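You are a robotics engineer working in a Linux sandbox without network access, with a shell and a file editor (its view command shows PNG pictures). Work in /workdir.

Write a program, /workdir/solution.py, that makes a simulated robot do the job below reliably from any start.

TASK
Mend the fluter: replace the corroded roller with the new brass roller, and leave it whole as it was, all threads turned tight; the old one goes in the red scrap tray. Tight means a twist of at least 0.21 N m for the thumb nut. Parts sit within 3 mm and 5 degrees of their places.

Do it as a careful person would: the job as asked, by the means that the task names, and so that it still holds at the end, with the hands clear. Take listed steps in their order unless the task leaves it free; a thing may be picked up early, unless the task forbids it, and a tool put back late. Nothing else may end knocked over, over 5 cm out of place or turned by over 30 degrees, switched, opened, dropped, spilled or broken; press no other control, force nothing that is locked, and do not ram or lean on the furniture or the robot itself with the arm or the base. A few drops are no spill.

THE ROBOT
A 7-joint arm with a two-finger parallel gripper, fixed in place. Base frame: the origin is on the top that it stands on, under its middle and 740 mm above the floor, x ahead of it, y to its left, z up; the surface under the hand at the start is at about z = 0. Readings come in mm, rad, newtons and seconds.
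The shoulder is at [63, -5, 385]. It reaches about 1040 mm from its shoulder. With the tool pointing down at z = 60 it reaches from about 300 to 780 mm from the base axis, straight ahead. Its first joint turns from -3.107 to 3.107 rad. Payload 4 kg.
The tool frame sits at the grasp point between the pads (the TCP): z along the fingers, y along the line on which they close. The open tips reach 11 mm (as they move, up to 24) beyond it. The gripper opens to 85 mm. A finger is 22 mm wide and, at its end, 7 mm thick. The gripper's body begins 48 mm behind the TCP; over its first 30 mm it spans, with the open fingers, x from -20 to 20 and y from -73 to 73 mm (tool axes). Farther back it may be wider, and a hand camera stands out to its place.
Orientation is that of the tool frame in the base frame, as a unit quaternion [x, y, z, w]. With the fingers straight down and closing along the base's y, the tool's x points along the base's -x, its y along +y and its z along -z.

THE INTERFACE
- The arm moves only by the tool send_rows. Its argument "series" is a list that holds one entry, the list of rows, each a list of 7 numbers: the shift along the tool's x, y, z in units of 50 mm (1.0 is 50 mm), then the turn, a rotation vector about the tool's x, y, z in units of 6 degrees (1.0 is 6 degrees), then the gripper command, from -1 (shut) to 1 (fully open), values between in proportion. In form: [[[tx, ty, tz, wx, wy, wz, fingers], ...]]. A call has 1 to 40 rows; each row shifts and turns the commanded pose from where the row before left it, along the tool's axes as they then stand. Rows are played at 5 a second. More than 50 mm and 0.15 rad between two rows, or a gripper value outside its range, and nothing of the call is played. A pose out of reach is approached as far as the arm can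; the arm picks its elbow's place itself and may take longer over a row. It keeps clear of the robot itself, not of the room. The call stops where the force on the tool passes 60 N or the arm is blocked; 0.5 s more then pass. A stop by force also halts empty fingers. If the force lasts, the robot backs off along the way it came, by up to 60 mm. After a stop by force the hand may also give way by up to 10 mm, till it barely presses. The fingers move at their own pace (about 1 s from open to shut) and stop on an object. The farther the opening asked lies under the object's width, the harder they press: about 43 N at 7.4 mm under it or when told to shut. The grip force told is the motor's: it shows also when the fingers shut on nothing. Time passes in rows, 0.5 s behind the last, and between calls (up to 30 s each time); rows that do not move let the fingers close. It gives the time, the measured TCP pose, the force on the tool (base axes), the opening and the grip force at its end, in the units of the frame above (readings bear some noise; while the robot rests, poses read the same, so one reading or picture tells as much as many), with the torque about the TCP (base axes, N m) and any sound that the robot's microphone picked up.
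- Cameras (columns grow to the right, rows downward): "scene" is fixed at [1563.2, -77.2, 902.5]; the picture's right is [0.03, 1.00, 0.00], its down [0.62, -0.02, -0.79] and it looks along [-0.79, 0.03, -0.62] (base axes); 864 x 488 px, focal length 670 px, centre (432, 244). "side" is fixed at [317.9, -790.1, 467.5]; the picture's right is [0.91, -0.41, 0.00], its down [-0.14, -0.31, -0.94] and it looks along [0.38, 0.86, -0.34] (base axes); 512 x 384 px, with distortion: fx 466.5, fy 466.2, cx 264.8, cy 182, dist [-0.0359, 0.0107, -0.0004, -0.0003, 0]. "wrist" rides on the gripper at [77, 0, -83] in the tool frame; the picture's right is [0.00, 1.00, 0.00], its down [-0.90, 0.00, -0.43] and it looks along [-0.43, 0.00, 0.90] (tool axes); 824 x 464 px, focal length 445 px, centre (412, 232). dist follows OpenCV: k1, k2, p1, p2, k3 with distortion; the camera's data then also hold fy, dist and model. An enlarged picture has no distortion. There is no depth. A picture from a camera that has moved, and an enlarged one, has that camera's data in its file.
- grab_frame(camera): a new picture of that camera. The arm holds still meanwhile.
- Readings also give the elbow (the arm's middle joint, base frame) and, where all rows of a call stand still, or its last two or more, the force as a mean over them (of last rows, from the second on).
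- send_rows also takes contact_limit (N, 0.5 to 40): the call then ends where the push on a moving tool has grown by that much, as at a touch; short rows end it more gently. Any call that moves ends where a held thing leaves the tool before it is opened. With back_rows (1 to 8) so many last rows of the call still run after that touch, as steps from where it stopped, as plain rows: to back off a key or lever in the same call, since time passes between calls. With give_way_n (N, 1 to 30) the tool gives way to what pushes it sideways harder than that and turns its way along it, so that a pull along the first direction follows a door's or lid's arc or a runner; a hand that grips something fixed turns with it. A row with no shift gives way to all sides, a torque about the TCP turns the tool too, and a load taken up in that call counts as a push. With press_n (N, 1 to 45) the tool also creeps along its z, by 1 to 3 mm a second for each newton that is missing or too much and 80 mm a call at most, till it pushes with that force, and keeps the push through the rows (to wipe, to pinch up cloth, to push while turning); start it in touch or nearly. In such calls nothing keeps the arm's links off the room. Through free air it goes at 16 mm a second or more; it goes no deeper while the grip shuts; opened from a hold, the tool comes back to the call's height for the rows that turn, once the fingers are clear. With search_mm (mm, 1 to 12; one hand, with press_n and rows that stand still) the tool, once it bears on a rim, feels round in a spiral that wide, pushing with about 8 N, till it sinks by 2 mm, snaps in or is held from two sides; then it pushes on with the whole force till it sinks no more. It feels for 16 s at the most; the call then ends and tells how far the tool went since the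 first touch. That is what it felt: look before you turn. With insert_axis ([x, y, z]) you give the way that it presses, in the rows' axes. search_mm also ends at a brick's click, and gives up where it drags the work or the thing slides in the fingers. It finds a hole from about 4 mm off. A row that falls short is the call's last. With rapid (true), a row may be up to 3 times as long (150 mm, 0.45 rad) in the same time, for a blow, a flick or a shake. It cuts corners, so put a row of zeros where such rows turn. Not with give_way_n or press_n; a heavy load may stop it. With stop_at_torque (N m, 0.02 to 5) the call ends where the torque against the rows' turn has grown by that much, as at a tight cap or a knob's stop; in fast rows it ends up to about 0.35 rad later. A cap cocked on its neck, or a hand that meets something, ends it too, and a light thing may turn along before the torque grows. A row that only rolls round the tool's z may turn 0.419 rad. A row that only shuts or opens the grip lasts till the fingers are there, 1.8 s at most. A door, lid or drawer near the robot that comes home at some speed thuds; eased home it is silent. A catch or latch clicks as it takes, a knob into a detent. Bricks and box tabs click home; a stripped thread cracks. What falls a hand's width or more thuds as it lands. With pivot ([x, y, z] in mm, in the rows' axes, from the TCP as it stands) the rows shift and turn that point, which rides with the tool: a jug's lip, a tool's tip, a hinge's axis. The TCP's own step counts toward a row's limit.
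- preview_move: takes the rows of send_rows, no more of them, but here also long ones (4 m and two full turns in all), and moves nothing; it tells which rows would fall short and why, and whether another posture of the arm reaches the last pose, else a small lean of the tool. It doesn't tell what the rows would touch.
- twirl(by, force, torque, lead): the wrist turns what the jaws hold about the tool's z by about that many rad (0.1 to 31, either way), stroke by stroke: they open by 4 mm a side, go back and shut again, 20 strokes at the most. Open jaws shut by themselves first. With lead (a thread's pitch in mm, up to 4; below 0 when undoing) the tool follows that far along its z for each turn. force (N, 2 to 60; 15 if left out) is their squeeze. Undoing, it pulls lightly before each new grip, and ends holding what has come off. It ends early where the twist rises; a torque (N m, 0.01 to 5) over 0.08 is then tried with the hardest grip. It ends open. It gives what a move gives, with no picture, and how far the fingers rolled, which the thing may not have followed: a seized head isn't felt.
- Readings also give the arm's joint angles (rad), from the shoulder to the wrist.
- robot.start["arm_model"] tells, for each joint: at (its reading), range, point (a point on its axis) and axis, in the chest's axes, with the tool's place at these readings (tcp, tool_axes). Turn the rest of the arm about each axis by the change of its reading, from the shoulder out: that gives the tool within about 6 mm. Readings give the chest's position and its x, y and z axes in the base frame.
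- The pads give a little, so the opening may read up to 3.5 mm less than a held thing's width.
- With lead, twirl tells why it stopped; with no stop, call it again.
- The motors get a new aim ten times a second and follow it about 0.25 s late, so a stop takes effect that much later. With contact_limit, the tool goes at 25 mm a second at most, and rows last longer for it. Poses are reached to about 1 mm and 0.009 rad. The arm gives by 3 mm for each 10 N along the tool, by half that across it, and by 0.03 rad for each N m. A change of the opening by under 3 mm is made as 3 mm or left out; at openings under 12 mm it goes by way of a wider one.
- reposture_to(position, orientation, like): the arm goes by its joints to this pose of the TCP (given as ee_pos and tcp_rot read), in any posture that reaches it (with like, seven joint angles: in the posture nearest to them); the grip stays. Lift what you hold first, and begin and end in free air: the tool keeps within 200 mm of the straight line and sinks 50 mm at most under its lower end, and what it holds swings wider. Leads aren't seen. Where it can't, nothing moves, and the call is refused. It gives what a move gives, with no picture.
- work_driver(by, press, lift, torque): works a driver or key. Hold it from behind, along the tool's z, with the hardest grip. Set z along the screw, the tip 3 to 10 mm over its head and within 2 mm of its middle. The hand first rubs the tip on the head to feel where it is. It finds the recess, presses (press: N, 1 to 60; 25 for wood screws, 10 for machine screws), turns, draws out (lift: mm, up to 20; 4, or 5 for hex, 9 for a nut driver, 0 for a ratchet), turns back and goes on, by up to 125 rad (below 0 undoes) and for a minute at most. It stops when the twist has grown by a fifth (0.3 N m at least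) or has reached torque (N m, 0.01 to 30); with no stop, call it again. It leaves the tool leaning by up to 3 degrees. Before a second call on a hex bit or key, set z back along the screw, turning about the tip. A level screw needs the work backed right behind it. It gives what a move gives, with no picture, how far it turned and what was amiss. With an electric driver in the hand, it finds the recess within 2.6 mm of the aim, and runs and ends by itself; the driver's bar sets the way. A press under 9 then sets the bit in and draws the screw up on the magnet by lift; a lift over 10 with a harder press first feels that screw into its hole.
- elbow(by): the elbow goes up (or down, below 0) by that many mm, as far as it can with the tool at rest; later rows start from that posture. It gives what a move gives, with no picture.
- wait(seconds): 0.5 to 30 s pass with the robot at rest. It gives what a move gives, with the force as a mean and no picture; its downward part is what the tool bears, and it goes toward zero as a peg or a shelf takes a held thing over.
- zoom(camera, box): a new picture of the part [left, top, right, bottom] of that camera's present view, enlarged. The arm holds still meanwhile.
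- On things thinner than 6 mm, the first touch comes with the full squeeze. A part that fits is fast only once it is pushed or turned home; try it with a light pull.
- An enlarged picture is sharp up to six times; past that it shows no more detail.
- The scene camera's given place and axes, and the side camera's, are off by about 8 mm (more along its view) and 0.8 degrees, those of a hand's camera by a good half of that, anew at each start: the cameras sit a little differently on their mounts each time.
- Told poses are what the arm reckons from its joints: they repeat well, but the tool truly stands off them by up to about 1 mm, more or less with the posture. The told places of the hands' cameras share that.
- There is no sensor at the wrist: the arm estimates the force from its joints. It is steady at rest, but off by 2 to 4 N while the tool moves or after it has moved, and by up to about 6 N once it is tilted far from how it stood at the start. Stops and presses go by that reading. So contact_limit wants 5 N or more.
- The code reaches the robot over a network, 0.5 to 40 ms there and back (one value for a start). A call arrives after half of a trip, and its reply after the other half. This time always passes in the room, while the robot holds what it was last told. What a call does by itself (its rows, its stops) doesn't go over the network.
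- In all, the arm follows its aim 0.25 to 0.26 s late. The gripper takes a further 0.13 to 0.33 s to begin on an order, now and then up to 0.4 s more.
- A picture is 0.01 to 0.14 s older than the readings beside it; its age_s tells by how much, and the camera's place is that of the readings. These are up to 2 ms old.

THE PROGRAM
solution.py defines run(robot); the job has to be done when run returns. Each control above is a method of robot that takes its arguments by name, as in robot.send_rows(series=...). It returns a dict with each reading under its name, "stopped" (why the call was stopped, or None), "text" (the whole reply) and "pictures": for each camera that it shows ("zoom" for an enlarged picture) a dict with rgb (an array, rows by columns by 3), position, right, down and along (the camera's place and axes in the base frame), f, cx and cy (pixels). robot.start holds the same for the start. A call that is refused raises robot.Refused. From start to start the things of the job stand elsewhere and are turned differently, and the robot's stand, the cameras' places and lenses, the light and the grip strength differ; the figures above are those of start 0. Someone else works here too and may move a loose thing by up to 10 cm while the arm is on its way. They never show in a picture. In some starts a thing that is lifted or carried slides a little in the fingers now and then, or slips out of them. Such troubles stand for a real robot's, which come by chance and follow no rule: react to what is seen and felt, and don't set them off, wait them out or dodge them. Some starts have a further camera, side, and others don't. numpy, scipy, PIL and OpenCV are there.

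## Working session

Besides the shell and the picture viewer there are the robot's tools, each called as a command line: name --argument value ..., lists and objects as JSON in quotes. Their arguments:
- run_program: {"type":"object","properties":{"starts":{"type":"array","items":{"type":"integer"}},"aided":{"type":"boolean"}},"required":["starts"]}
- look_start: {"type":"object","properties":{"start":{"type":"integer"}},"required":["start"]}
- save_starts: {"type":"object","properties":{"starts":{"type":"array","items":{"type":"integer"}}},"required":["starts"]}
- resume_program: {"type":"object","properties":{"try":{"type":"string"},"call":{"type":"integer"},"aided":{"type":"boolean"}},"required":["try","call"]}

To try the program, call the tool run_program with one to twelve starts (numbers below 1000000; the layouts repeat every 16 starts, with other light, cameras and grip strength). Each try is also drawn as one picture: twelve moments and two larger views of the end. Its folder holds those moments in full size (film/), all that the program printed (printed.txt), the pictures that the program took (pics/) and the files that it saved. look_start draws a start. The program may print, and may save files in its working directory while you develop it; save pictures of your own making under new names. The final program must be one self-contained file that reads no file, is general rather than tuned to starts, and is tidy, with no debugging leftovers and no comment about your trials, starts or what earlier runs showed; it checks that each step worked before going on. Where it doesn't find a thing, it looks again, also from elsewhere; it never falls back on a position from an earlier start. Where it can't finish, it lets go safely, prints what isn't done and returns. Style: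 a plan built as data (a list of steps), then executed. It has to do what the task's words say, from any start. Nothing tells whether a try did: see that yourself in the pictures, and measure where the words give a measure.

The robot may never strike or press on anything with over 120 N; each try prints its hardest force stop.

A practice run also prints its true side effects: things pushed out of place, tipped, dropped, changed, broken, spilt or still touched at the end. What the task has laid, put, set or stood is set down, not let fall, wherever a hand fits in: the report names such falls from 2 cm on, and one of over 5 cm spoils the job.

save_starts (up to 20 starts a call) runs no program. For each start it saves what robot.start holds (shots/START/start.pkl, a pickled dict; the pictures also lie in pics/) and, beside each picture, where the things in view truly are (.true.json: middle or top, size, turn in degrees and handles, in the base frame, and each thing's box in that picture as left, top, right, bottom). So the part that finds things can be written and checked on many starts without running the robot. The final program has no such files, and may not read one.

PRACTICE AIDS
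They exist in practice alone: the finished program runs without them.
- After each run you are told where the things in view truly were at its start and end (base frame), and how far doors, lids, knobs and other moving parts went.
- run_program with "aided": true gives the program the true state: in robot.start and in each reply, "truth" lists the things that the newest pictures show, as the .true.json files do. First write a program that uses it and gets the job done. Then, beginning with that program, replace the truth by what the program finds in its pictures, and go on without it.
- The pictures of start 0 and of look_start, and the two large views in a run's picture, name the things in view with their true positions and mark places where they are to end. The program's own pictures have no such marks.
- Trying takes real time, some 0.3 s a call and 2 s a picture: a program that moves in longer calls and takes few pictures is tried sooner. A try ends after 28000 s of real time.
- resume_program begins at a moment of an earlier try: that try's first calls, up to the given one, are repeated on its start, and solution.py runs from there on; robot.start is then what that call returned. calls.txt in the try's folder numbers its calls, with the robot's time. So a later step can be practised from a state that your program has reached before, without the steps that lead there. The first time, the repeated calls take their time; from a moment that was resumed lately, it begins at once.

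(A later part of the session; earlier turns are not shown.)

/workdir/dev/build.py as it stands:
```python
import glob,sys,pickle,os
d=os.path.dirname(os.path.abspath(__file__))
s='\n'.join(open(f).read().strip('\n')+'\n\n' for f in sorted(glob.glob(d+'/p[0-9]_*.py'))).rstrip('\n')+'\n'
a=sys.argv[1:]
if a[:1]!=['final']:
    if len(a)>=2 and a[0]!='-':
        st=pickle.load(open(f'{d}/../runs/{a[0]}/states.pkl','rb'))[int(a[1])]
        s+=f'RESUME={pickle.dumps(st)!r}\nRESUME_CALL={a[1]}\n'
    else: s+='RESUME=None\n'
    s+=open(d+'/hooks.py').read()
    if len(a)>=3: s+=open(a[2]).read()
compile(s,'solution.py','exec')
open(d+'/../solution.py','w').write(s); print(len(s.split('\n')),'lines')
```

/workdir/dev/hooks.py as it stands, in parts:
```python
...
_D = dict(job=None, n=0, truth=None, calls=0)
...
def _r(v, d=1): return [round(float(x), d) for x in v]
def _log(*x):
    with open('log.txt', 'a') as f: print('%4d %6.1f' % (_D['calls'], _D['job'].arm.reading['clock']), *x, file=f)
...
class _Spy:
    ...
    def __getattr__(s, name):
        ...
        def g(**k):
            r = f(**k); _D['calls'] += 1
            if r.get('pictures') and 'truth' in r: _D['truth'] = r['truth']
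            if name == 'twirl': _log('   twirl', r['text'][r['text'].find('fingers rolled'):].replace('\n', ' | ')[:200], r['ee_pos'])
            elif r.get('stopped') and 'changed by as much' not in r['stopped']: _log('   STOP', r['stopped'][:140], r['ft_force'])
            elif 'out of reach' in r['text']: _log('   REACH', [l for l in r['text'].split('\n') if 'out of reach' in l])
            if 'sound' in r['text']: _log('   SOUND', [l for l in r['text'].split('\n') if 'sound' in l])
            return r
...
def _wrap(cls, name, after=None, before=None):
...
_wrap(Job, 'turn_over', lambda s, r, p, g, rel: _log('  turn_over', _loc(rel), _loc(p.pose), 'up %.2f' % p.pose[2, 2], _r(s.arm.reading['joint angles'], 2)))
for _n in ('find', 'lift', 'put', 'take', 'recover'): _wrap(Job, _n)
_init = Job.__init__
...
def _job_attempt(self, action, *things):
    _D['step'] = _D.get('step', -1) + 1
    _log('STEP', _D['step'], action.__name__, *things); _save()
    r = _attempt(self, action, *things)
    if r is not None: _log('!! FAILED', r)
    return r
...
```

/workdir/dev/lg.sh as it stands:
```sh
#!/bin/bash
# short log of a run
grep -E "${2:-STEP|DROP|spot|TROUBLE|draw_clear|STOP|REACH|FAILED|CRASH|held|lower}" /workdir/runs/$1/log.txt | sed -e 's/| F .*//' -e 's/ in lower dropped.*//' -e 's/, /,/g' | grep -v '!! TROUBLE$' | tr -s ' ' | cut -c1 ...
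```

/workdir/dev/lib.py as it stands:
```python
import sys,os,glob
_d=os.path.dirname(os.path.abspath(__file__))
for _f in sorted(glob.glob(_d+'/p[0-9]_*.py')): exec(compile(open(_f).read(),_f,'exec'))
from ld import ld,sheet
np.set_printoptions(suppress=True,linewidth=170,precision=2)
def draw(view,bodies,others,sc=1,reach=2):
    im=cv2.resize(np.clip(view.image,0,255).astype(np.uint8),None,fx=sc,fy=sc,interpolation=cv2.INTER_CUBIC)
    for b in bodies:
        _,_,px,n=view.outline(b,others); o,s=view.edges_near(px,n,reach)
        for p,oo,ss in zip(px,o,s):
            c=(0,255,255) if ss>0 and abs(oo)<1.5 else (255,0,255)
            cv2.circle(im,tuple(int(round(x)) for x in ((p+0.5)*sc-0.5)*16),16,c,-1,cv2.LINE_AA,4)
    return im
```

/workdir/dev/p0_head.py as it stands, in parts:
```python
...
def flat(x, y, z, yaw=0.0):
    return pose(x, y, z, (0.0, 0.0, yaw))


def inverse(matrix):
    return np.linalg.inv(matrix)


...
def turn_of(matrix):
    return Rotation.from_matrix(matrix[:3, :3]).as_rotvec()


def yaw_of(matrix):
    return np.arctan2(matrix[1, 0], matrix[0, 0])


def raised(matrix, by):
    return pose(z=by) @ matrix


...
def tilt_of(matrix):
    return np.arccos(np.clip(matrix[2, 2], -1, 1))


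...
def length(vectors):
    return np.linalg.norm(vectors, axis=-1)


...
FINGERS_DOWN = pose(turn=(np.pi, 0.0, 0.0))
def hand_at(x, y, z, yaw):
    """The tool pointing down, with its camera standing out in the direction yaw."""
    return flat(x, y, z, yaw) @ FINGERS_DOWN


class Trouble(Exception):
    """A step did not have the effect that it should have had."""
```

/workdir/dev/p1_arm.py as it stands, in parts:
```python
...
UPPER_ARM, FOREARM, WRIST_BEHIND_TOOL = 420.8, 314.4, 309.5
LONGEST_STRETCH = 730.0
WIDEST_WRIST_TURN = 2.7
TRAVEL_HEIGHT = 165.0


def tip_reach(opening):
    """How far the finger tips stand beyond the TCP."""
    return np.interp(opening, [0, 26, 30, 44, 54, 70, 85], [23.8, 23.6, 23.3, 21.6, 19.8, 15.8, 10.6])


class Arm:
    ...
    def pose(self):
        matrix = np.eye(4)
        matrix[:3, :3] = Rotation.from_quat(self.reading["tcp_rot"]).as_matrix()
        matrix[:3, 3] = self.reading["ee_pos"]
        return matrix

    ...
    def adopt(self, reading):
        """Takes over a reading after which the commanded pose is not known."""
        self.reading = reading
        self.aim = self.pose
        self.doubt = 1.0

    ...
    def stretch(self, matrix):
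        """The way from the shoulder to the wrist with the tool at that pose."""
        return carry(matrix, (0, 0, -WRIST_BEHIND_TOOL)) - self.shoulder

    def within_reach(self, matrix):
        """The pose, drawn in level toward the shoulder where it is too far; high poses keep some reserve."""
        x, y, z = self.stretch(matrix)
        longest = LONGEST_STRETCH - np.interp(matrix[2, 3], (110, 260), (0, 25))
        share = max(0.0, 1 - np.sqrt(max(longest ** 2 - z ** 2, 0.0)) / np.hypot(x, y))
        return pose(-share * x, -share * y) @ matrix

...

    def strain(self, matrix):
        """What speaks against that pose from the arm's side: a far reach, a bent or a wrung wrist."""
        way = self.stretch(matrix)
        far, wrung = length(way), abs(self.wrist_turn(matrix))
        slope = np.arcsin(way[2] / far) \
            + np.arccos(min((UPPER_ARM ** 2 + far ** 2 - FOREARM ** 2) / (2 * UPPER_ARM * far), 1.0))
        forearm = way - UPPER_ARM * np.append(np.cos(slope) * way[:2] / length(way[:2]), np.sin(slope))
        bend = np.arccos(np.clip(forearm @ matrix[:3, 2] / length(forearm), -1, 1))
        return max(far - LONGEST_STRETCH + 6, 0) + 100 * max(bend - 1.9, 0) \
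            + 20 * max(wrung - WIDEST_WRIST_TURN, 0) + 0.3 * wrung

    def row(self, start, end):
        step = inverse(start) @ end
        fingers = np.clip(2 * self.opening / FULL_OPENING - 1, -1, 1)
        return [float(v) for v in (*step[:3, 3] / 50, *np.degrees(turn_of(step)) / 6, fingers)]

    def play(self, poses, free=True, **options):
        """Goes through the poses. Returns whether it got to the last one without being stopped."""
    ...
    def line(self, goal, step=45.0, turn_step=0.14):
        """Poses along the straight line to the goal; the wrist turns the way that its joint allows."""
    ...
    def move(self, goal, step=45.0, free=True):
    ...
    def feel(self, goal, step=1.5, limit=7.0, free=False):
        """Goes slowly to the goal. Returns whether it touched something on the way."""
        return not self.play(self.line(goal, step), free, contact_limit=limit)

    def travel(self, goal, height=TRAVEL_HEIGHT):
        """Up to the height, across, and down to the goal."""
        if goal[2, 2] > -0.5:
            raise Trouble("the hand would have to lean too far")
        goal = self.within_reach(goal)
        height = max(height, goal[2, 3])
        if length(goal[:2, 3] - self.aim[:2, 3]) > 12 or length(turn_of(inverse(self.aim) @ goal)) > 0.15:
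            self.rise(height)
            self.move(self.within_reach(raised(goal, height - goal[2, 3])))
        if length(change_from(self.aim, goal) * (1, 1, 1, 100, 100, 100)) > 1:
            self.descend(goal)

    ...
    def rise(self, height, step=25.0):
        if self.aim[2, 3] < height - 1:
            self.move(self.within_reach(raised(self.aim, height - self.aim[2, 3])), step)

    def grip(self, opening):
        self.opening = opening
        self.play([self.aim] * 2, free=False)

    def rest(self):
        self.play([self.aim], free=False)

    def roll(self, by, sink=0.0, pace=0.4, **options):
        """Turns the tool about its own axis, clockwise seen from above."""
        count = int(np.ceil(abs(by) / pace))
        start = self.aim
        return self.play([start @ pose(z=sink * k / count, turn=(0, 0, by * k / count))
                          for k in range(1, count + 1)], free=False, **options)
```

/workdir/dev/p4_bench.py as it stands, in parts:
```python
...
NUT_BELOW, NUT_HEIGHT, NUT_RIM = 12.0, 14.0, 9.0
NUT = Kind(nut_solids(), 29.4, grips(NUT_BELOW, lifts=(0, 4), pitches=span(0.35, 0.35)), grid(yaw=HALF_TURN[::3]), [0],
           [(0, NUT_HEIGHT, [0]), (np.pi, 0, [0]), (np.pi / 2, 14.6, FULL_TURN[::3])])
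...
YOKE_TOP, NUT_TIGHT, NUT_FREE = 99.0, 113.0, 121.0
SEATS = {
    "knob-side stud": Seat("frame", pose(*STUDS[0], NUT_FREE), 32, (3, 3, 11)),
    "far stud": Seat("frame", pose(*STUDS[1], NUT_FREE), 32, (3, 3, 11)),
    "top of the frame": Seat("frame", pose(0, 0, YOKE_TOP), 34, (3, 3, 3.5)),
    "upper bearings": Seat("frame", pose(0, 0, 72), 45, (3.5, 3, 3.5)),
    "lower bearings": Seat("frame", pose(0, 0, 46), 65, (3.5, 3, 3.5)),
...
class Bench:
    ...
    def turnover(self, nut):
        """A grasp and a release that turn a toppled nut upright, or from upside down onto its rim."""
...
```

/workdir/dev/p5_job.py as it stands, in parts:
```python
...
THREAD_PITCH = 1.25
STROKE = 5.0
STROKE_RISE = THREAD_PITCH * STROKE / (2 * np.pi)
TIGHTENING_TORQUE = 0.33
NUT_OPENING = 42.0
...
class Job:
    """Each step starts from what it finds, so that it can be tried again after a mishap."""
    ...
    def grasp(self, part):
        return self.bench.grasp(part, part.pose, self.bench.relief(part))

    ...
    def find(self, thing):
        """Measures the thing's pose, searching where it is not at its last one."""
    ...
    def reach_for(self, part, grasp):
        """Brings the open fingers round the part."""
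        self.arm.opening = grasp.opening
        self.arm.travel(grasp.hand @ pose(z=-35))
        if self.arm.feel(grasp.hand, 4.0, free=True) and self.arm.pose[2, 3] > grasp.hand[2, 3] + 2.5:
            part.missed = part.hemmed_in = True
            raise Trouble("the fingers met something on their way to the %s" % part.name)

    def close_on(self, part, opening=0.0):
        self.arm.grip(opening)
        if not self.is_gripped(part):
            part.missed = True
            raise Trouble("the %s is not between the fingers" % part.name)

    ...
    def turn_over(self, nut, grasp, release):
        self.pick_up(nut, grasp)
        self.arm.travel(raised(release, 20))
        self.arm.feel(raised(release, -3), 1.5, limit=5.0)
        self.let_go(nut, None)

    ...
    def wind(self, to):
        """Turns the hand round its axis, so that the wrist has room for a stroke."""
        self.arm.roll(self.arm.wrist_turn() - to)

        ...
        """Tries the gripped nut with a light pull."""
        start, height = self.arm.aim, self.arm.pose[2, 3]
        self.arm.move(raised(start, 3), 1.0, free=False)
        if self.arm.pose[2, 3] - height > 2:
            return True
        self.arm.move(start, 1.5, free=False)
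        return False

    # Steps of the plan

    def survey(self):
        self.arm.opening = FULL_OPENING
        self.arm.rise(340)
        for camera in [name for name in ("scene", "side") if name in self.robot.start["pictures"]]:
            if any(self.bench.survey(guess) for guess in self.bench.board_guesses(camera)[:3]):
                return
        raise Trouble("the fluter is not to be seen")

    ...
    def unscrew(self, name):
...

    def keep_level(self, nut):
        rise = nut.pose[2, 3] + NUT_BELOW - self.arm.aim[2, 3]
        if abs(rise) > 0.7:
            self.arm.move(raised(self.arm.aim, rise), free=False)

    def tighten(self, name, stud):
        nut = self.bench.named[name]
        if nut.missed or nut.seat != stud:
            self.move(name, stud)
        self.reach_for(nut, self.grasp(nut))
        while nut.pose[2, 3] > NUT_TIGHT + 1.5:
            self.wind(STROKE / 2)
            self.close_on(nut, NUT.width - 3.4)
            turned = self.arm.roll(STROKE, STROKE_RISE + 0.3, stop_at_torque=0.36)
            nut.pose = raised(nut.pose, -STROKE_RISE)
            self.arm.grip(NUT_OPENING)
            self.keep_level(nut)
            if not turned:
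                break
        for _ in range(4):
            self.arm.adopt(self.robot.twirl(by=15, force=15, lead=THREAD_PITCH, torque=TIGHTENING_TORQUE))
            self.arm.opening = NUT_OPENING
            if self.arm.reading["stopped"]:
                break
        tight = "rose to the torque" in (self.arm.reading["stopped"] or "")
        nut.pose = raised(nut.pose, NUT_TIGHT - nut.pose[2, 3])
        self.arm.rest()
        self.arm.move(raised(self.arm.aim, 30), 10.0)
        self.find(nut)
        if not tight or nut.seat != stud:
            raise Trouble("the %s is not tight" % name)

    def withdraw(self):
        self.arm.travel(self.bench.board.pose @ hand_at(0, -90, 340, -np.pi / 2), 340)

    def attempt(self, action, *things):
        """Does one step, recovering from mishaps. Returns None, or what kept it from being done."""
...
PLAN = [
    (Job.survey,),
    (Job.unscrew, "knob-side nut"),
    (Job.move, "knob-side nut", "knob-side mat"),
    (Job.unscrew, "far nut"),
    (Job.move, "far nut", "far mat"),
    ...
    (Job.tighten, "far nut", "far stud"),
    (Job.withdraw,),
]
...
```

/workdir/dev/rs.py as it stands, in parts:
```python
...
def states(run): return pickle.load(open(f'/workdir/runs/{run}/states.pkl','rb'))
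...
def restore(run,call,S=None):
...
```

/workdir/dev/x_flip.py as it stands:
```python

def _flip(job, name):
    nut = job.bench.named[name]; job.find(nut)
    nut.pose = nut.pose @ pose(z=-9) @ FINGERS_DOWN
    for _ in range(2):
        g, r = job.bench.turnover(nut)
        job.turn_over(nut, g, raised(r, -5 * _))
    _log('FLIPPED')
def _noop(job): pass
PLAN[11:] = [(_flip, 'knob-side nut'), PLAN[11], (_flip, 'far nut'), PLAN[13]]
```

```bash
cd /workdir/dev; mkdir -p old2 && cp p*.py hooks.py old2/ && python3 - <<'E'
import re
s=open('p1_arm.py').read()
old=s[s.index('    def strain(self, matrix):'):s.index('    def row(self, start, end):')]
new='''    def wrist_joints(self, matrix):
        """The last three joints' angles with the tool at that pose and the elbow up."""
        way, tool = self.stretch(matrix), matrix[:3, 2]
        far, outward = length(way), way[:2] / length(way[:2])
        slope = np.arcsin(way[2] / far) \\
            + np.arccos(min((UPPER_ARM ** 2 + far ** 2 - FOREARM ** 2) / (2 * UPPER_ARM * far), 1.0))
        forearm = way - UPPER_ARM * np.append(np.cos(slope) * outward, np.sin(slope))
        left = np.array([-outward[1], outward[0], 0])
        hinge = np.cross(forearm, tool) + left
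        side = np.sign(hinge @ left)
        return (np.arccos(np.clip(side * hinge @ left / length(hinge), -1, 1)),
                side * np.arctan2(length(hinge), forearm @ tool),
                np.arctan2(side * hinge @ matrix[:3, 0], side * np.cross(tool, hinge) @ matrix[:3, 0]))

    def strain(self, matrix):
        """What speaks against that pose from the arm's side: a far reach, a swivelled, bent or wrung wrist."""
        swivel, bend, wrung = np.abs(self.wrist_joints(matrix))
        lean = length(matrix[:2, 2])
        return max(length(self.stretch(matrix)) - LONGEST_STRETCH + 6 + 60 * lean, 0) \\
            + 10 * lean * max(swivel - 1.0, 0) + 100 * max(bend - 1.9 + 0.2 * lean, 0) \\
            + 20 * max(wrung - WIDEST_WRIST_TURN, 0) + 0.3 * wrung

'''
s=s.replace(old,new)
s=s.replace('''        goal = self.within_reach(goal)
        height = max(height, goal[2, 3])
        if length(goal[:2, 3] - self.aim[:2, 3]) > 12 or length(turn_of(inverse(self.aim) @ goal)) > 0.15:
            self.rise(height)
''','''        goal = self.within_reach(goal)
        height = max(height, goal[2, 3])
        if length(goal[:2, 3] - self.aim[:2, 3]) > 12 or length(turn_of(inverse(self.aim) @ goal)) > 0.15:
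            self.rise(height)
            self.untwist()
''')
s=s.replace('''    def grip(self, opening):
''','''    def untwist(self):
        """Where the elbow has swung aside or the wrist has flipped, takes up the plain posture high over the work."""
        _, _, swing, _, swivel, _, _ = self.reading["joint angles"]
        if abs(swing) > 0.8 or abs(swivel) > 1.7:
            self.play(self.line(self.within_reach(raised(self.aim, OVERHEAD - self.aim[2, 3])), 25.0))
            bearing = self.bearing(self.aim)
            plain = flat(*self.shoulder[:2], 0, bearing) @ hand_at(500, 0, OVERHEAD, 0)
            self.adopt(self.robot.reposture_to(position=plain[:3, 3].tolist(), like=[bearing, 0.7, 0, 0.9, 0, 1.5, 0],
                                               orientation=Rotation.from_matrix(plain[:3, :3]).as_quat().tolist()))

    def grip(self, opening):
''')
s=s.replace("TRAVEL_HEIGHT = 165.0\n","TRAVEL_HEIGHT, OVERHEAD = 165.0, 380.0\n")
open('p1_arm.py','w').write(s)
E
cat > /tmp/t1.py <<'E'
import sys; sys.path.insert(0,'/workdir/dev')
from rs import *
for run,call in (('014_start2',241),('014_start9',None),('014_start7',None),('014_start10',None),('014_start3',None)):
    S=states(run)
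    if call is None: call=[c for c in sorted(S) if S[c]['step']==(7 if run.endswith('10') else 11)][0]
    j,v,st=restore(run,call,S); b=j.bench; a=j.arm
    print(run,call,b.board.pose[:2,3],np.degrees(yaw_of(b.board.pose)))
    print(' plain', np.round(a.wrist_joints(flat(*a.shoulder[:2],0,0.5)@hand_at(500,0,380,0)),2), length(a.stretch(flat(*a.shoulder[:2],0,0.5)@hand_at(500,0,380,0))))
    nut=b.named['knob-side nut']
    for (u,w) in ((45,105),(-30,75),(120,40),(-120,-70)):
        nut.pose=b.board.pose@pose(u,w,9)@FINGERS_DOWN; nut.seat=None
        for k in range(2):
            g,r=b.turnover(nut)
            def d(m):
                l=inverse(b.board.pose)@m
                return '%s lean %.0f dir %.0f far %.0f j %s strain %.1f'%(np.round(l[:3,3]),np.degrees(np.pi-tilt_of(m)),np.degrees(np.arctan2(l[1,2],l[0,2])),length(a.stretch(m)),np.round(a.wrist_joints(m),2),a.strain(m))
            print('  ',(u,w),k,'G',d(g.hand),'clash %.1f'%g.clash,'\n                   R',d(r))
            nut.pose=r@g.in_hand
E
python3 /tmp/t1.py
```

```text
014_start2 241 [470.34 320.08] 89.95909505605141
 plain [ 0.    1.35 -0.  ] 585.5271898041968
   (45, 105) 0 G [ 32. 105.  32.] lean 55 dir 0 far 365 j [ 1.11 -1.05  0.28] strain 1.0 clash -1.0 
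                   R [108. 105.  36.] lean 35 dir -180 far 686 j [0.26 1.57 0.39] strain 0.1
   (45, 105) 1 G [ 73. 105.  36.] lean 55 dir -0 far 377 j [ 1.03 -1.05  0.21] strain 0.3 clash -5.0 
                   R [102. 105.  36.] lean 35 dir -180 far 681 j [0.26 1.54 0.38] strain 0.1
   (-30, 75) 0 G [-38.  80.  34.] lean 45 dir -30 far 274 j [ 0.47 -1.23 -2.82] strain 3.1 clash 6.6 
                   R [ 25. 105.  33.] lean 45 dir -0 far 356 j [ 1.04 -0.86  0.2 ] strain 0.4
   (-30, 75) 1 G [ 59. 105.  37.] lean 35 dir -180 far 643 j [0.28 1.39 0.37] strain 0.1 clash -3.0 
                   R [ 77. 105.  32.] lean 55 dir -0 far 380 j [ 1.02 -1.05  0.2 ] strain 0.2
   (120, 40) 0 G [128.  44.  33.] lean 35 dir -150 far 670 j [0.5  1.35 0.73] strain 0.2 clash 1.1 
                   R [ 26. 105.  33.] lean 55 dir -0 far 363 j [ 1.12 -1.05  0.29] strain 1.1
   (120, 40) 1 G [ 59. 105.  37.] lean 35 dir -180 far 643 j [0.28 1.39 0.37] strain 0.1 clash -3.0 
                   R [ 77. 105.  32.] lean 55 dir -0 far 380 j [ 1.02 -1.05  0.2 ] strain 0.2
   (-120, -70) 0 G [-131.  -64.   32.] lean 55 dir -30 far 390 j [ 1.04 -1.03  0.17] strain 0.4 clash -1.0 
                   R [108. 105.  36.] lean 35 dir -180 far 686 j [0.26 1.57 0.39] strain 0.1
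   (-120, -70) 1 G [ 73. 105.  36.] lean 55 dir -0 far 377 j [ 1.03 -1.05  0.21] strain 0.3 clash -5.0 
                   R [102. 105.  36.] lean 35 dir -180 far 681 j [0.26 1.54 0.38] strain 0.1
014_start9 243 [530.63  64.08] 135.10843739704976
 plain [ 0.    1.35 -0.  ] 585.5271898041968
   (45, 105) 0 G [ 36. 103.  34.] lean 45 dir 15 far 585 j [ 0.26  1.33 -0.2 ] strain 0.1 clash -1.0 
                   R [ 65. 105.  33.] lean 45 dir 180 far 303 j [ 1.21 -0.86 -0.51] strain 1.6
   (45, 105) 1 G [ 29. 105.  34.] lean 45 dir 0 far 566 j [ 0.38  1.25 -0.26] strain 0.1 clash -1.7 
                   R [ 56. 105.  34.] lean 45 dir 180 far 303 j [ 1.18 -0.87 -0.5 ] strain 1.4
   (-30, 75) 0 G [-41.  86.  28.] lean 35 dir -45 far 495 j [0.79 0.82 2.7 ] strain 0.8 clash 5.5 
                   R [ 30. 105.  39.] lean 55 dir 0 far 603 j [ 0.4   1.47 -0.26] strain 0.1
   (-30, 75) 1 G [ 61. 105.  34.] lean 45 dir 180 far 303 j [ 1.2  -0.86 -0.51] strain 1.5 clash -1.7 
                   R [ 34. 105.  34.] lean 45 dir 0 far 561 j [ 0.38  1.24 -0.26] strain 0.1
   (120, 40) 0 G [127.  47.  34.] lean 45 dir -135 far 221 j [ 0.51 -1.5  -0.54] strain 0.2 clash -1.0 
                   R [ 25. 105.  33.] lean 45 dir 0 far 569 j [ 0.37  1.26 -0.26] strain 0.1
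   (120, 40) 1 G [ 61. 105.  34.] lean 45 dir 180 far 303 j [ 1.2  -0.86 -0.51] strain 1.5 clash -1.7 
                   R [ 34. 105.  34.] lean 45 dir 0 far 561 j [ 0.38  1.24 -0.26] strain 0.1
   (-120, -70) 0 G [-129.  -61.   32.] lean 55 dir -45 far 673 j [0.88 1.4  2.37] strain 0.7 clash -1.0 
                   R [ 63. 105.  36.] lean 35 dir -180 far 293 j [ 1.05 -0.72  2.7 ] strain 1.1
   (-120, -70) 1 G [ 29. 105.  34.] lean 45 dir -0 far 566 j [ 0.38  1.25 -0.26] strain 0.1 clash -1.7 
                   R [ 56. 105.  34.] lean 45 dir 180 far 303 j [ 1.18 -0.87 -0.5 ] strain 1.4
014_start7 243 [ 558.26 -105.57] 45.119724493558905
 plain [ 0.    1.35 -0.  ] 585.5271898041968
   (45, 105) 0 G [ 36. 107.  34.] lean 45 dir -15 far 311 j [ 0.74 -1.02  0.32] strain 0.1 clash -1.0 
                   R [ 65. 105.  33.] lean 45 dir 180 far 660 j [0.36 1.55 0.38] strain 0.1
   (45, 105) 1 G [ 28. 105.  36.] lean 55 dir -0 far 368 j [ 1.26 -1.01  0.27] strain 2.2 clash -5.0 
                   R [100.  99.  36.] lean 35 dir 150 far 683 j [0.08 1.6  0.12] strain 0.0
   (-30, 75) 0 G [-41.  86.  28.] lean 35 dir -45 far 263 j [ 0.2  -1.06  0.16] strain 0.0 clash 5.5 
                   R [ 30. 105.  39.] lean 55 dir 0 far 367 j [ 1.26 -1.01 -2.88] strain 6.6
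   (-30, 75) 1 G [ 61. 105.  34.] lean 45 dir -180 far 657 j [0.36 1.54 0.38] strain 0.1 clash -1.7 
                   R [ 79. 105.  34.] lean 45 dir -0 far 374 j [ 1.09 -0.82  0.11] strain 0.7
   (120, 40) 0 G [127.  47.  34.] lean 45 dir -135 far 617 j [ 0.78  1.18 -2.47] strain 0.7 clash -1.0 
                   R [ 65. 105.  33.] lean 45 dir 180 far 660 j [0.36 1.55 0.38] strain 0.1
   (120, 40) 1 G [ 28. 105.  36.] lean 55 dir -0 far 368 j [ 1.26 -1.01  0.27] strain 2.2 clash -5.0 
                   R [100.  99.  36.] lean 35 dir 150 far 683 j [0.08 1.6  0.12] strain 0.0
   (-120, -70) 0 G [-129.  -61.   32.] lean 55 dir -45 far 357 j [ 0.76 -1.15  0.24] strain 0.1 clash -1.0 
                   R [106.  96.  36.] lean 35 dir 150 far 689 j [0.08 1.63 0.12] strain 0.0
   (-120, -70) 1 G [ 80. 111.  41.] lean 45 dir -30 far 294 j [ 0.28 -1.16  0.15] strain 0.0 clash 0.8 
                   R [ 62. 105.  31.] lean 45 dir -180 far 659 j [0.36 1.54 0.38] strain 0.1
014_start10 166 [601.05  -6.53] 134.9045621337255
 plain [ 0.    1.35 -0.  ] 585.5271898041968
   (45, 105) 0 G [ 36. 103.  34.] lean 45 dir 15 far 666 j [ 0.19  1.63 -0.21] strain 0.1 clash -1.0 
                   R [ 65. 105.  33.] lean 45 dir 180 far 321 j [ 0.98 -0.93 -0.36] strain 0.1
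   (45, 105) 1 G [ 29. 105.  34.] lean 45 dir -0 far 651 j [ 0.31  1.54 -0.31] strain 0.1 clash -1.7 
                   R [ 56. 105.  34.] lean 45 dir 180 far 323 j [ 0.96 -0.92 -0.33] strain 0.1
   (-30, 75) 0 G [-28.  66.  33.] lean 35 dir 105 far 616 j [0.51 1.19 0.61] strain 0.2 clash 1.1 
                   R [ 64. 105.  33.] lean 55 dir 180 far 331 j [ 1.1  -1.1  -0.43] strain 0.9
   (-30, 75) 1 G [ 29. 105.  34.] lean 45 dir -0 far 651 j [ 0.31  1.54 -0.31] strain 0.1 clash -1.7 
                   R [ 56. 105.  34.] lean 45 dir 180 far 323 j [ 0.96 -0.92 -0.33] strain 0.1
   (120, 40) 0 G [127.  47.  34.] lean 45 dir -135 far 245 j [ 0.17 -1.46 -0.16] strain 0.0 clash -1.0 
                   R [ 25. 105.  33.] lean 45 dir 0 far 655 j [ 0.31  1.55 -0.32] strain 0.1
   (120, 40) 1 G [ 61. 105.  34.] lean 45 dir 180 far 322 j [ 0.97 -0.92 -0.35] strain 0.1 clash -1.7 
                   R [ 34. 105.  34.] lean 45 dir 0 far 647 j [ 0.31  1.52 -0.31] strain 0.1
   (-120, -70) 0 G [-111.  -68.   34.] lean 45 dir -165 far 501 j [ 0.96 -0.57  0.37] strain 0.1 clash -1.0 
                   R [ 25. 105.  33.] lean 45 dir 0 far 655 j [ 0.31  1.55 -0.32] strain 0.1
   (-120, -70) 1 G [ 61. 105.  34.] lean 45 dir 180 far 322 j [ 0.97 -0.92 -0.35] strain 0.1 clash -1.7 
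                   R [ 34. 105.  34.] lean 45 dir 0 far 647 j [ 0.31  1.52 -0.31] strain 0.1
014_start3 242 [530.89  -6.58] 134.85319137225497
 plain [ 0.    1.35 -0.  ] 585.5271898041968
   (45, 105) 0 G [ 36. 103.  34.] lean 45 dir 15 far 600 j [ 0.17  1.4  -0.14] strain 0.0 clash -1.0 
                   R [ 65. 105.  33.] lean 45 dir 180 far 266 j [ 0.93 -1.04 -0.65] strain 0.2
   (45, 105) 1 G [ 29. 105.  34.] lean 45 dir -0 far 587 j [ 0.29  1.33 -0.22] strain 0.1 clash -1.7 
                   R [ 56. 105.  34.] lean 45 dir 180 far 267 j [ 0.91 -1.04 -0.63] strain 0.2
   (-30, 75) 0 G [-41.  86.  28.] lean 35 dir -45 far 528 j [0.66 0.93 2.66] strain 0.8 clash 5.5 
                   R [ 30. 105.  39.] lean 55 dir 0 far 625 j [ 0.31  1.57 -0.23] strain 0.1
   (-30, 75) 1 G [ 61. 105.  34.] lean 45 dir 180 far 266 j [ 0.92 -1.04 -0.64] strain 0.2 clash -1.7 
                   R [ 34. 105.  34.] lean 45 dir 0 far 582 j [ 0.29  1.32 -0.22] strain 0.1
   (120, 40) 0 G [129.  42.  34.] lean 45 dir -165 far 265 j [ 0.92 -1.05 -0.65] strain 0.2 clash -1.0 
                   R [ 25. 105.  33.] lean 45 dir 0 far 591 j [ 0.29  1.35 -0.22] strain 0.1
   (120, 40) 1 G [ 61. 105.  34.] lean 45 dir 180 far 266 j [ 0.92 -1.04 -0.64] strain 0.2 clash -1.7 
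                   R [ 34. 105.  34.] lean 45 dir 0 far 582 j [ 0.29  1.32 -0.22] strain 0.1
   (-120, -70) 0 G [-118.  -61.   34.] lean 45 dir -105 far 456 j [ 1.05 -0.68 -0.22] strain 0.5 clash -1.0 
                   R [ 25. 105.  33.] lean 45 dir 0 far 591 j [ 0.29  1.35 -0.22] strain 0.1
   (-120, -70) 1 G [ 61. 105.  34.] lean 45 dir 180 far 266 j [ 0.92 -1.04 -0.64] strain 0.2 clash -1.7 
                   R [ 34. 105.  34.] lean 45 dir 0 far 582 j [ 0.29  1.32 -0.22] strain 0.1
```

```bash
cd /workdir/dev; python3 - <<'E'
s=open('p1_arm.py').read()
s=s.replace('''        _, _, swing, _, swivel, _, _ = self.reading["joint angles"]
        if abs(swing) > 0.8 or abs(swivel) > 1.7:
''','''        _, _, swing, _, swivel, bend, _ = self.reading["joint angles"]
        if abs(swing) > 0.7 or abs(swivel) > 1.5 or bend < 0:
''')
s=s.replace("like=[bearing, 0.7, 0, 0.9, 0, 1.5, 0]","like=[bearing, 0.5, 0, 1.3, 0, 1.3, 0]")
open('p1_arm.py','w').write(s)

s=open('p5_job.py').read()
old=s[s.index('    def tighten(self, name, stud):'):s.index('    def withdraw(self):')]
new='''    def tighten(self, name, stud):
        """Screws the nut home; one that does not come tight on the yoke is taken off for a new start."""
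        nut = self.bench.named[name]
        if nut.missed or nut.seat != stud:
            self.move(name, stud)
        self.reach_for(nut, self.grasp(nut))
        self.run_down(nut)
        tight = self.twist_home()
        self.arm.move(raised(self.arm.aim, 30), 10.0)
        nut.pose = raised(nut.pose, self.touch_top(nut) - nut.pose[2, 3])
        self.find(nut)
        if nut.seat != stud or not tight or nut.pose[2, 3] > NUT_TIGHT + 2.5:
            self.unscrew(name)
            raise Trouble("the %s does not come tight" % name)

    def confirm(self, name, seat):
        """Looks afresh at the part and at what it lies in, and puts it back if they have come apart."""
        self.find(self.bench.named[SEATS[seat].on])
        self.move(name, seat)

'''
s=s.replace(old,new)
old=s[s.index('    def keep_level(self, nut):'):s.index('    def tighten(self, name, stud):')]
s=s.replace(old,'')
s=s.replace('''    # Steps of the plan
''','''    def keep_level(self, nut):
        rise = nut.pose[2, 3] + NUT_BELOW - self.arm.aim[2, 3]
        if abs(rise) > 0.7:
            self.arm.move(raised(self.arm.aim, rise), free=False)

    def run_down(self, nut):
        """Turns the nut down in long strokes, till it is near the yoke or binds."""
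        turned = True
        while turned and nut.pose[2, 3] > NUT_TIGHT + 1.5:
            self.wind(STROKE / 2)
            self.close_on(nut, NUT.width - 3.4)
            turned = self.arm.roll(STROKE, STROKE_RISE + 0.3, stop_at_torque=0.36)
            nut.pose = raised(nut.pose, -STROKE_RISE)
            self.arm.grip(NUT_OPENING)
            self.keep_level(nut)

    def twist_home(self):
        """Turns on till the twist rises. Returns whether it has reached the tightening torque."""
        for _ in range(4):
            self.arm.adopt(self.robot.twirl(by=15, force=15, lead=THREAD_PITCH, torque=TIGHTENING_TORQUE))
            stopped, self.arm.opening = self.arm.reading["stopped"], NUT_OPENING
            self.arm.rest()
            if "rose to the torque" in (stopped or ""):
                return True
        return False

    def touch_top(self, nut):
        """The height of the nut's upper face, as the shut finger tips feel it."""
        self.arm.grip(0.0)
        self.arm.feel(raised(self.arm.aim, NUT_TIGHT - 4 + tip_reach(0) - self.arm.aim[2, 3]), 1.5, limit=5.0)
        height = self.arm.pose[2, 3] - tip_reach(0)
        self.arm.move(raised(self.arm.aim, 15), 5.0)
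        return height

    # Steps of the plan
''')
s=s.replace('''    (Job.withdraw,),''','''    (Job.confirm, "corroded roller", "scrap tray"),
    (Job.withdraw,),''')
open('p5_job.py','w').write(s)
s=open('hooks.py').read()
s=s.replace("for _n in ('find',","_wrap(Job, 'touch_top', lambda s, r, p: _log('  touch_top %.1f' % r, s.arm.reading['ft_force']))\nfor _n in ('find',")
s=s.replace("            elif r.get('stopped') and","            elif name == 'reposture_to': _log('   REPOSTURE', _D.get('joints'), '->', r['joint angles'], r['stopped'])\n            elif r.get('stopped') and")
s=s.replace("            if 'sound' in r['text']","            _D['joints'] = r.get('joint angles', _D.get('joints'))\n            if 'sound' in r['text']")
s=s.replace("_log('STEP', _D['step'], action.__name__, *things)","_log('STEP', _D['step'], action.__name__, *things, _r(self.arm.reading['joint angles'], 1))")
open('hooks.py','w').write(s)
E
sed -i 's/REACH|FAILED/REACH|REPOSTURE|turn_over|touch_top|FAILED/' lg.sh
grep -h "twirl" ../runs/014_start[2-5]/printed.txt | cut -c1-260 | head; grep -h STEP ../runs/014_start9/printed.txt ../runs/014_start7/printed.txt | grep -E "STEP 1[01]"; python3 build.py 014_start2 241 x_flip.py
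```

```text
 284  530.8    twirl fingers rolled: 14.329 | strokes: 7 | stopped: the twist at the wrist rose to the torque asked for [487.3, 375.2, 124.1]
 342  728.4    twirl fingers rolled: 2.897 | strokes: 3 | stopped: the twist at the wrist rose to the torque asked for [452.6, 265.7, 123.5]
 294  535.9    twirl fingers rolled: 2.897 | strokes: 3 | stopped: the twist at the wrist rose to the torque asked for [503.7, 44.7, 124.2]
 356  690.3    twirl fingers rolled: 3.072 | strokes: 3 | stopped: the twist at the wrist rose to the torque asked for [557.8, -57.2, 124.3]
 294  541.5    twirl fingers rolled: 2.897 | strokes: 3 | stopped: the twist at the wrist rose to the torque asked for [487.4, 374.9, 124.0]
 352  685.0    twirl fingers rolled: 2.897 | strokes: 3 | stopped: the twist at the wrist rose to the torque asked for [452.5, 265.7, 124.0]
 298  548.3    twirl fingers rolled: 2.897 | strokes: 3 | stopped: the twist at the wrist rose to the torque asked for [486.1, 375.2, 124.5]
 356  692.5    twirl fingers rolled: 2.897 | strokes: 3 | stopped: the twist at the wrist rose to the torque asked for [452.8, 264.3, 124.2]
 222  400.2 STEP 10 move yoke top of the frame
 243  429.1 STEP 11 move knob-side nut knob-side stud
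 222  397.2 STEP 10 move yoke top of the frame
 243  424.6 STEP 11 move knob-side nut knob-side stud
1687 lines
```

```bash
cd /workdir/dev; python3 - <<'E'
s=open('p5_job.py').read()
s=s.replace('''            if "rose to the torque" in (stopped or ""):
                return True
        return False
''','''            if "rose to the torque" in (stopped or ""):
                return True
            if self.arm.pose[2, 3] < NUT_TIGHT + NUT_BELOW - 3:
                break
        return False
''')
open('p5_job.py','w').write(s)
E
cat > x_flip.py <<'E'

def _flip(job, name):
    nut = job.bench.named[name]; job.find(nut)
    nut.pose = nut.pose @ pose(z=-9) @ FINGERS_DOWN
    for _ in range(2):
        g, r = job.bench.turnover(nut)
        job.turn_over(nut, g, raised(r, -5 * _))
    _log('FLIPPED')
PLAN[11:] = [(_flip, 'knob-side nut'), PLAN[11], PLAN[12], (_flip, 'far nut'), PLAN[13], PLAN[14], PLAN[15], PLAN[16]]
E
python3 build.py 014_start2 241 x_flip.py
```

```text
1688 lines
```

resume_program --try "014_start2" --call 241 --aided true

```text
start 2: the program ran to its end; ended at 1336 s after 378 calls; force stops 0; side effects: none; picture: runs/019_start2/film.png
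truly, at the start (base frame, mm): new brass roller middle [476.0, 545.0, 33.0], turned 90.0 degrees; top roller middle [469.0, 329.0, 72.0], turned 90.0 degrees; green yoke middle [470.0, 320.0, 88.0], turned 90.0 degrees; thumb nut middle [453.0, 265.0, 106.0], turned 90.0 degrees; thumb nut middle [487.0, 375.0, 106.0], turned 90.0 degrees; corroded roller middle [470.0, 320.0, 46.0], turned 90.0 degrees; red scrap tray top [575.0, 545.0, 13.0], turned 90.0 degrees; fluter frame middle [470.0, 320.0, 60.0], turned 90.0 degrees; fluter work board middle [485.0, 320.0, 20.0], turned 90.0 degrees; fluter leaflet middle [212.0, 329.0, 133.0], turned 91.0 degrees
truly, at the end (base frame, mm): new brass roller middle [470.0, 321.0, 46.0], turned 90.0 degrees; top roller middle [471.0, 330.0, 72.0], turned 90.0 degrees; green yoke middle [471.0, 320.0, 88.0], turned 90.0 degrees; thumb nut middle [454.0, 265.0, 106.0], turned 87.0 degrees; thumb nut middle [488.0, 375.0, 106.0], turned 86.0 degrees; corroded roller middle [568.0, 545.0, 26.0], turned 90.0 degrees; red scrap tray top [575.0, 545.0, 13.0], turned 90.0 degrees; fluter frame middle [471.0, 320.0, 60.0], turned 90.0 degrees; fluter work board middle [485.0, 320.0, 20.0], turned 90.0 degrees; red scrap tray middle [575.0, 545.0, 22.0], turned 90.0 degrees; fluter leaflet middle [212.0, 329.0, 133.0], turned 91.0 degrees
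The fluter is mended, and the corroded roller lies in the scrap tray.
```

```bash
cd /workdir; dev/lg.sh 019_start2 'STEP|spot|TROUBLE|STOP|REACH|REPOSTURE|turn_over|touch_top|FAILED|CRASH|twirl|FLIPPED|lower|END'
```

```text
 241 436.2 STEP 11 _flip knob-side nut [0.3,0.9,-0.7,1.5,0.7,1.0,0.4]
 254 463.5 !! TROUBLE in lower the hand would have to lean too far [33.0,103.9,379.3,-0.0,54.5] 30.0
 264 485.2 REPOSTURE [0.169,0.251,-0.073,2.161,1.881,-0.96,-0.906] -> [0.787,0.48,-0.044,1.312,0.021,1.351,-0.017] None
 270 498.4 spot knob-side nut 2 0.97 [58.8,104.8,23.8,-89.9,0.0] up 1.00 ERR [-0.0,-0.6,0.8] yaw -89.0 tilt 0
 283 528.0 REPOSTURE [-0.562,0.981,-1.649,2.096,0.85,0.396,0.199] -> [0.857,0.476,-0.024,1.318,0.012,1.342,-0.009] None
 288 548.5 turn_over [103.9,105.0,36.8,-0.0,-35.3] [85.8,105.6,24.3,-180.0,-89.7] up 0.01 [1.1,1.39,-0.05,0.66,0.31,1.66,0.38]
 297 570.7 REPOSTURE [-0.473,0.819,-1.482,2.073,0.438,0.253,0.539] -> [0.894,0.48,-0.024,1.312,0.012,1.349,-0.009] None
 302 589.0 turn_over [97.8,105.0,31.1,-0.0,-35.1] [90.1,104.6,21.5,179.7,-0.0] up 1.00 [1.09,1.37,-0.05,0.72,0.3,1.61,0.38]
 302 589.0 FLIPPED
 302 589.0 STEP 12 move knob-side nut knob-side stud [1.1,1.4,-0.0,0.7,0.3,1.6,0.4]
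 309 598.2 spot knob-side nut 2 0.93 [80.4,104.0,9.6,90.0,-0.0] up -1.00 ERR [-0.4,-0.4,0.6] yaw 75.0 tilt 180
 320 622.4 REPOSTURE [-0.492,0.873,-1.534,2.073,0.646,0.298,0.354] -> [0.878,0.476,-0.035,1.316,0.017,1.346,-0.014] None
 325 641.6 turn_over [108.1,105.0,36.4,-0.0,-34.9] [85.8,105.5,24.8,105.4,-89.8] up 0.00 [1.1,1.4,-0.06,0.65,0.3,1.66,0.39]
 332 651.8 spot knob-side nut 2 0.84 [85.5,105.2,23.5,62.0,-89.8] up -0.00 ERR [0.7,-0.2,-0.4] yaw -28.0 tilt 90
 343 675.5 REPOSTURE [-0.473,0.883,-1.538,2.063,0.674,0.304,0.323] -> [0.894,0.478,-0.024,1.314,0.01,1.349,-0.009] None
 348 695.6 turn_over [102.0,105.0,35.6,-0.0,-35.1] [90.0,105.1,22.1,-180.0,0.1] up 1.00 [1.1,1.38,-0.05,0.69,0.3,1.63,0.38]
 355 706.1 spot knob-side nut 2 0.96 [90.9,104.9,23.3,-180.0,0.0] up 1.00 ERR [0.0,-0.6,0.3] yaw 15.0 tilt 0
 369 732.9 lower knob-side nut knob-side stud True 
 375 738.9 STEP 13 tighten knob-side nut knob-side stud [0.7,0.8,-0.1,1.3,0.1,1.0,0.0]
 408 835.3 twirl fingers rolled: 2.897 | strokes: 3 | stopped: the twist at the wrist rose to the torque asked for [487.3,375.3,123.8]
 413 871.4 touch_top 113.1 [0.5,-0.7,-1.6]
 417 876.1 STEP 14 _flip far nut [0.8,0.8,0.2,1.3,-0.2,1.0,0.2]
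 433 915.8 turn_over [-16.0,105.0,34.3,0.0,45.0] [4.4,105.9,23.3,148.9,-89.8] up -0.00 [-0.39,1.35,-0.8,2.23,-0.01,-0.24,1.7]
 436 920.2 REPOSTURE [-0.782,0.506,-1.363,2.072,-0.344,0.597,1.367] -> [0.735,0.476,-0.012,1.316,0.003,1.347,0.0] None
 447 954.7 turn_over [79.3,105.0,29.5,0.0,45.1] [89.3,104.3,22.0,-0.1,-0.3] up 1.00 [-0.02,1.26,-0.68,2.13,0.37,-0.35,1.04]
 447 954.7 FLIPPED
 447 954.7 STEP 15 move far nut far stud [-0.0,1.3,-0.7,2.1,0.4,-0.3,1.0]
 450 958.6 REPOSTURE [-0.445,0.628,-1.382,1.981,0.12,0.442,0.77] -> [0.869,0.48,-0.033,1.312,0.017,1.349,-0.01] None
 456 968.0 spot far nut 2 0.91 [89.2,103.5,9.8,-90.0,0.0] up -1.00 ERR [0.4,-0.9,0.8] yaw 75.0 tilt 180
 463 985.6 !! TROUBLE in close_on the far nut is not between the fingers [75.5,103.6,32.7,-0.5,54.5] 0.0
 470 995.5 REPOSTURE [-0.518,0.89,-1.559,2.073,0.644,0.326,0.368] -> [0.873,0.476,-0.024,1.318,0.01,1.344,-0.002] None
 477 1006.2 spot far nut 2 0.94 [11.1,104.4,10.4,-90.0,-0.0] up -1.00 ERR [0.3,-1.0,1.4] yaw 77.0 tilt 180
 487 1027.5 STOP stopped in row 9: the held thing left the tool; the commanded pose is now the measured one [-1.4,-2.1,-0.8]
 487 1030.0 !! TROUBLE in turn_over the part slipped out of the fingers [-0.6,104.5,380.5,0.2,54.2] 0.0
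 492 1034.2 REPOSTURE [-0.761,1.007,-1.707,2.142,0.642,0.468,0.464] -> [0.759,0.478,-0.033,1.316,0.017,1.346,-0.009] None
 498 1045.1 spot far nut 2 0.92 [11.0,103.2,10.2,90.0,-0.0] up -1.00 ERR [0.2,-1.2,1.2] yaw 71.0 tilt 180
 509 1069.2 REPOSTURE [-0.707,0.995,-1.689,2.133,0.689,0.44,0.396] -> [0.787,0.476,-0.031,1.318,0.017,1.346,-0.016] None
 514 1088.8 turn_over [106.9,105.0,34.8,-0.0,-34.9] [85.6,104.6,24.3,130.5,-89.8] up 0.00 [1.09,1.4,-0.07,0.66,0.32,1.66,0.38]
 521 1097.6 spot far nut 2 0.68 [85.4,104.0,24.4,-1.2,-80.4] up -0.17 ERR [2.5,-0.9,1.6] yaw 89.8 tilt 90
 524 1103.2 spot far nut 3 0.69 [91.6,104.8,7.5,-90.0,0.0] up -1.00 ERR [1.8,0.4,-9.5] yaw 1.0 tilt 90
 535 1127.5 REPOSTURE [-0.454,0.867,-1.511,2.054,0.635,0.29,0.358] -> [0.89,0.48,-0.037,1.312,0.016,1.349,-0.007] None
 540 1147.2 turn_over [108.1,105.0,36.4,-0.0,-35.0] [85.5,104.0,21.4,-113.0,-89.9] up 0.00 [1.1,1.4,-0.05,0.65,0.3,1.65,0.39]
 547 1156.2 spot far nut 2 0.95 [100.5,103.8,23.3,-90.0,0.0] up 1.00 ERR [0.7,-0.6,0.3] yaw -75.0 tilt 0
 561 1182.0 lower far nut far stud True 
 567 1188.9 STEP 16 tighten far nut far stud [0.6,0.6,0.0,1.7,-0.0,0.8,-0.1]
 600 1280.5 twirl fingers rolled: 2.897 | strokes: 3 | stopped: the twist at the wrist rose to the torque asked for [453.1,265.7,124.1]
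 605 1316.7 touch_top 113.2 [0.4,1.0,-2.0]
 609 1321.5 STEP 17 confirm corroded roller scrap tray [0.8,0.7,0.3,1.7,-0.2,0.8,0.1]
 616 1330.4 STEP 18 withdraw [0.9,1.3,0.1,0.5,0.0,1.3,0.7]
 618 1336.2 END
```

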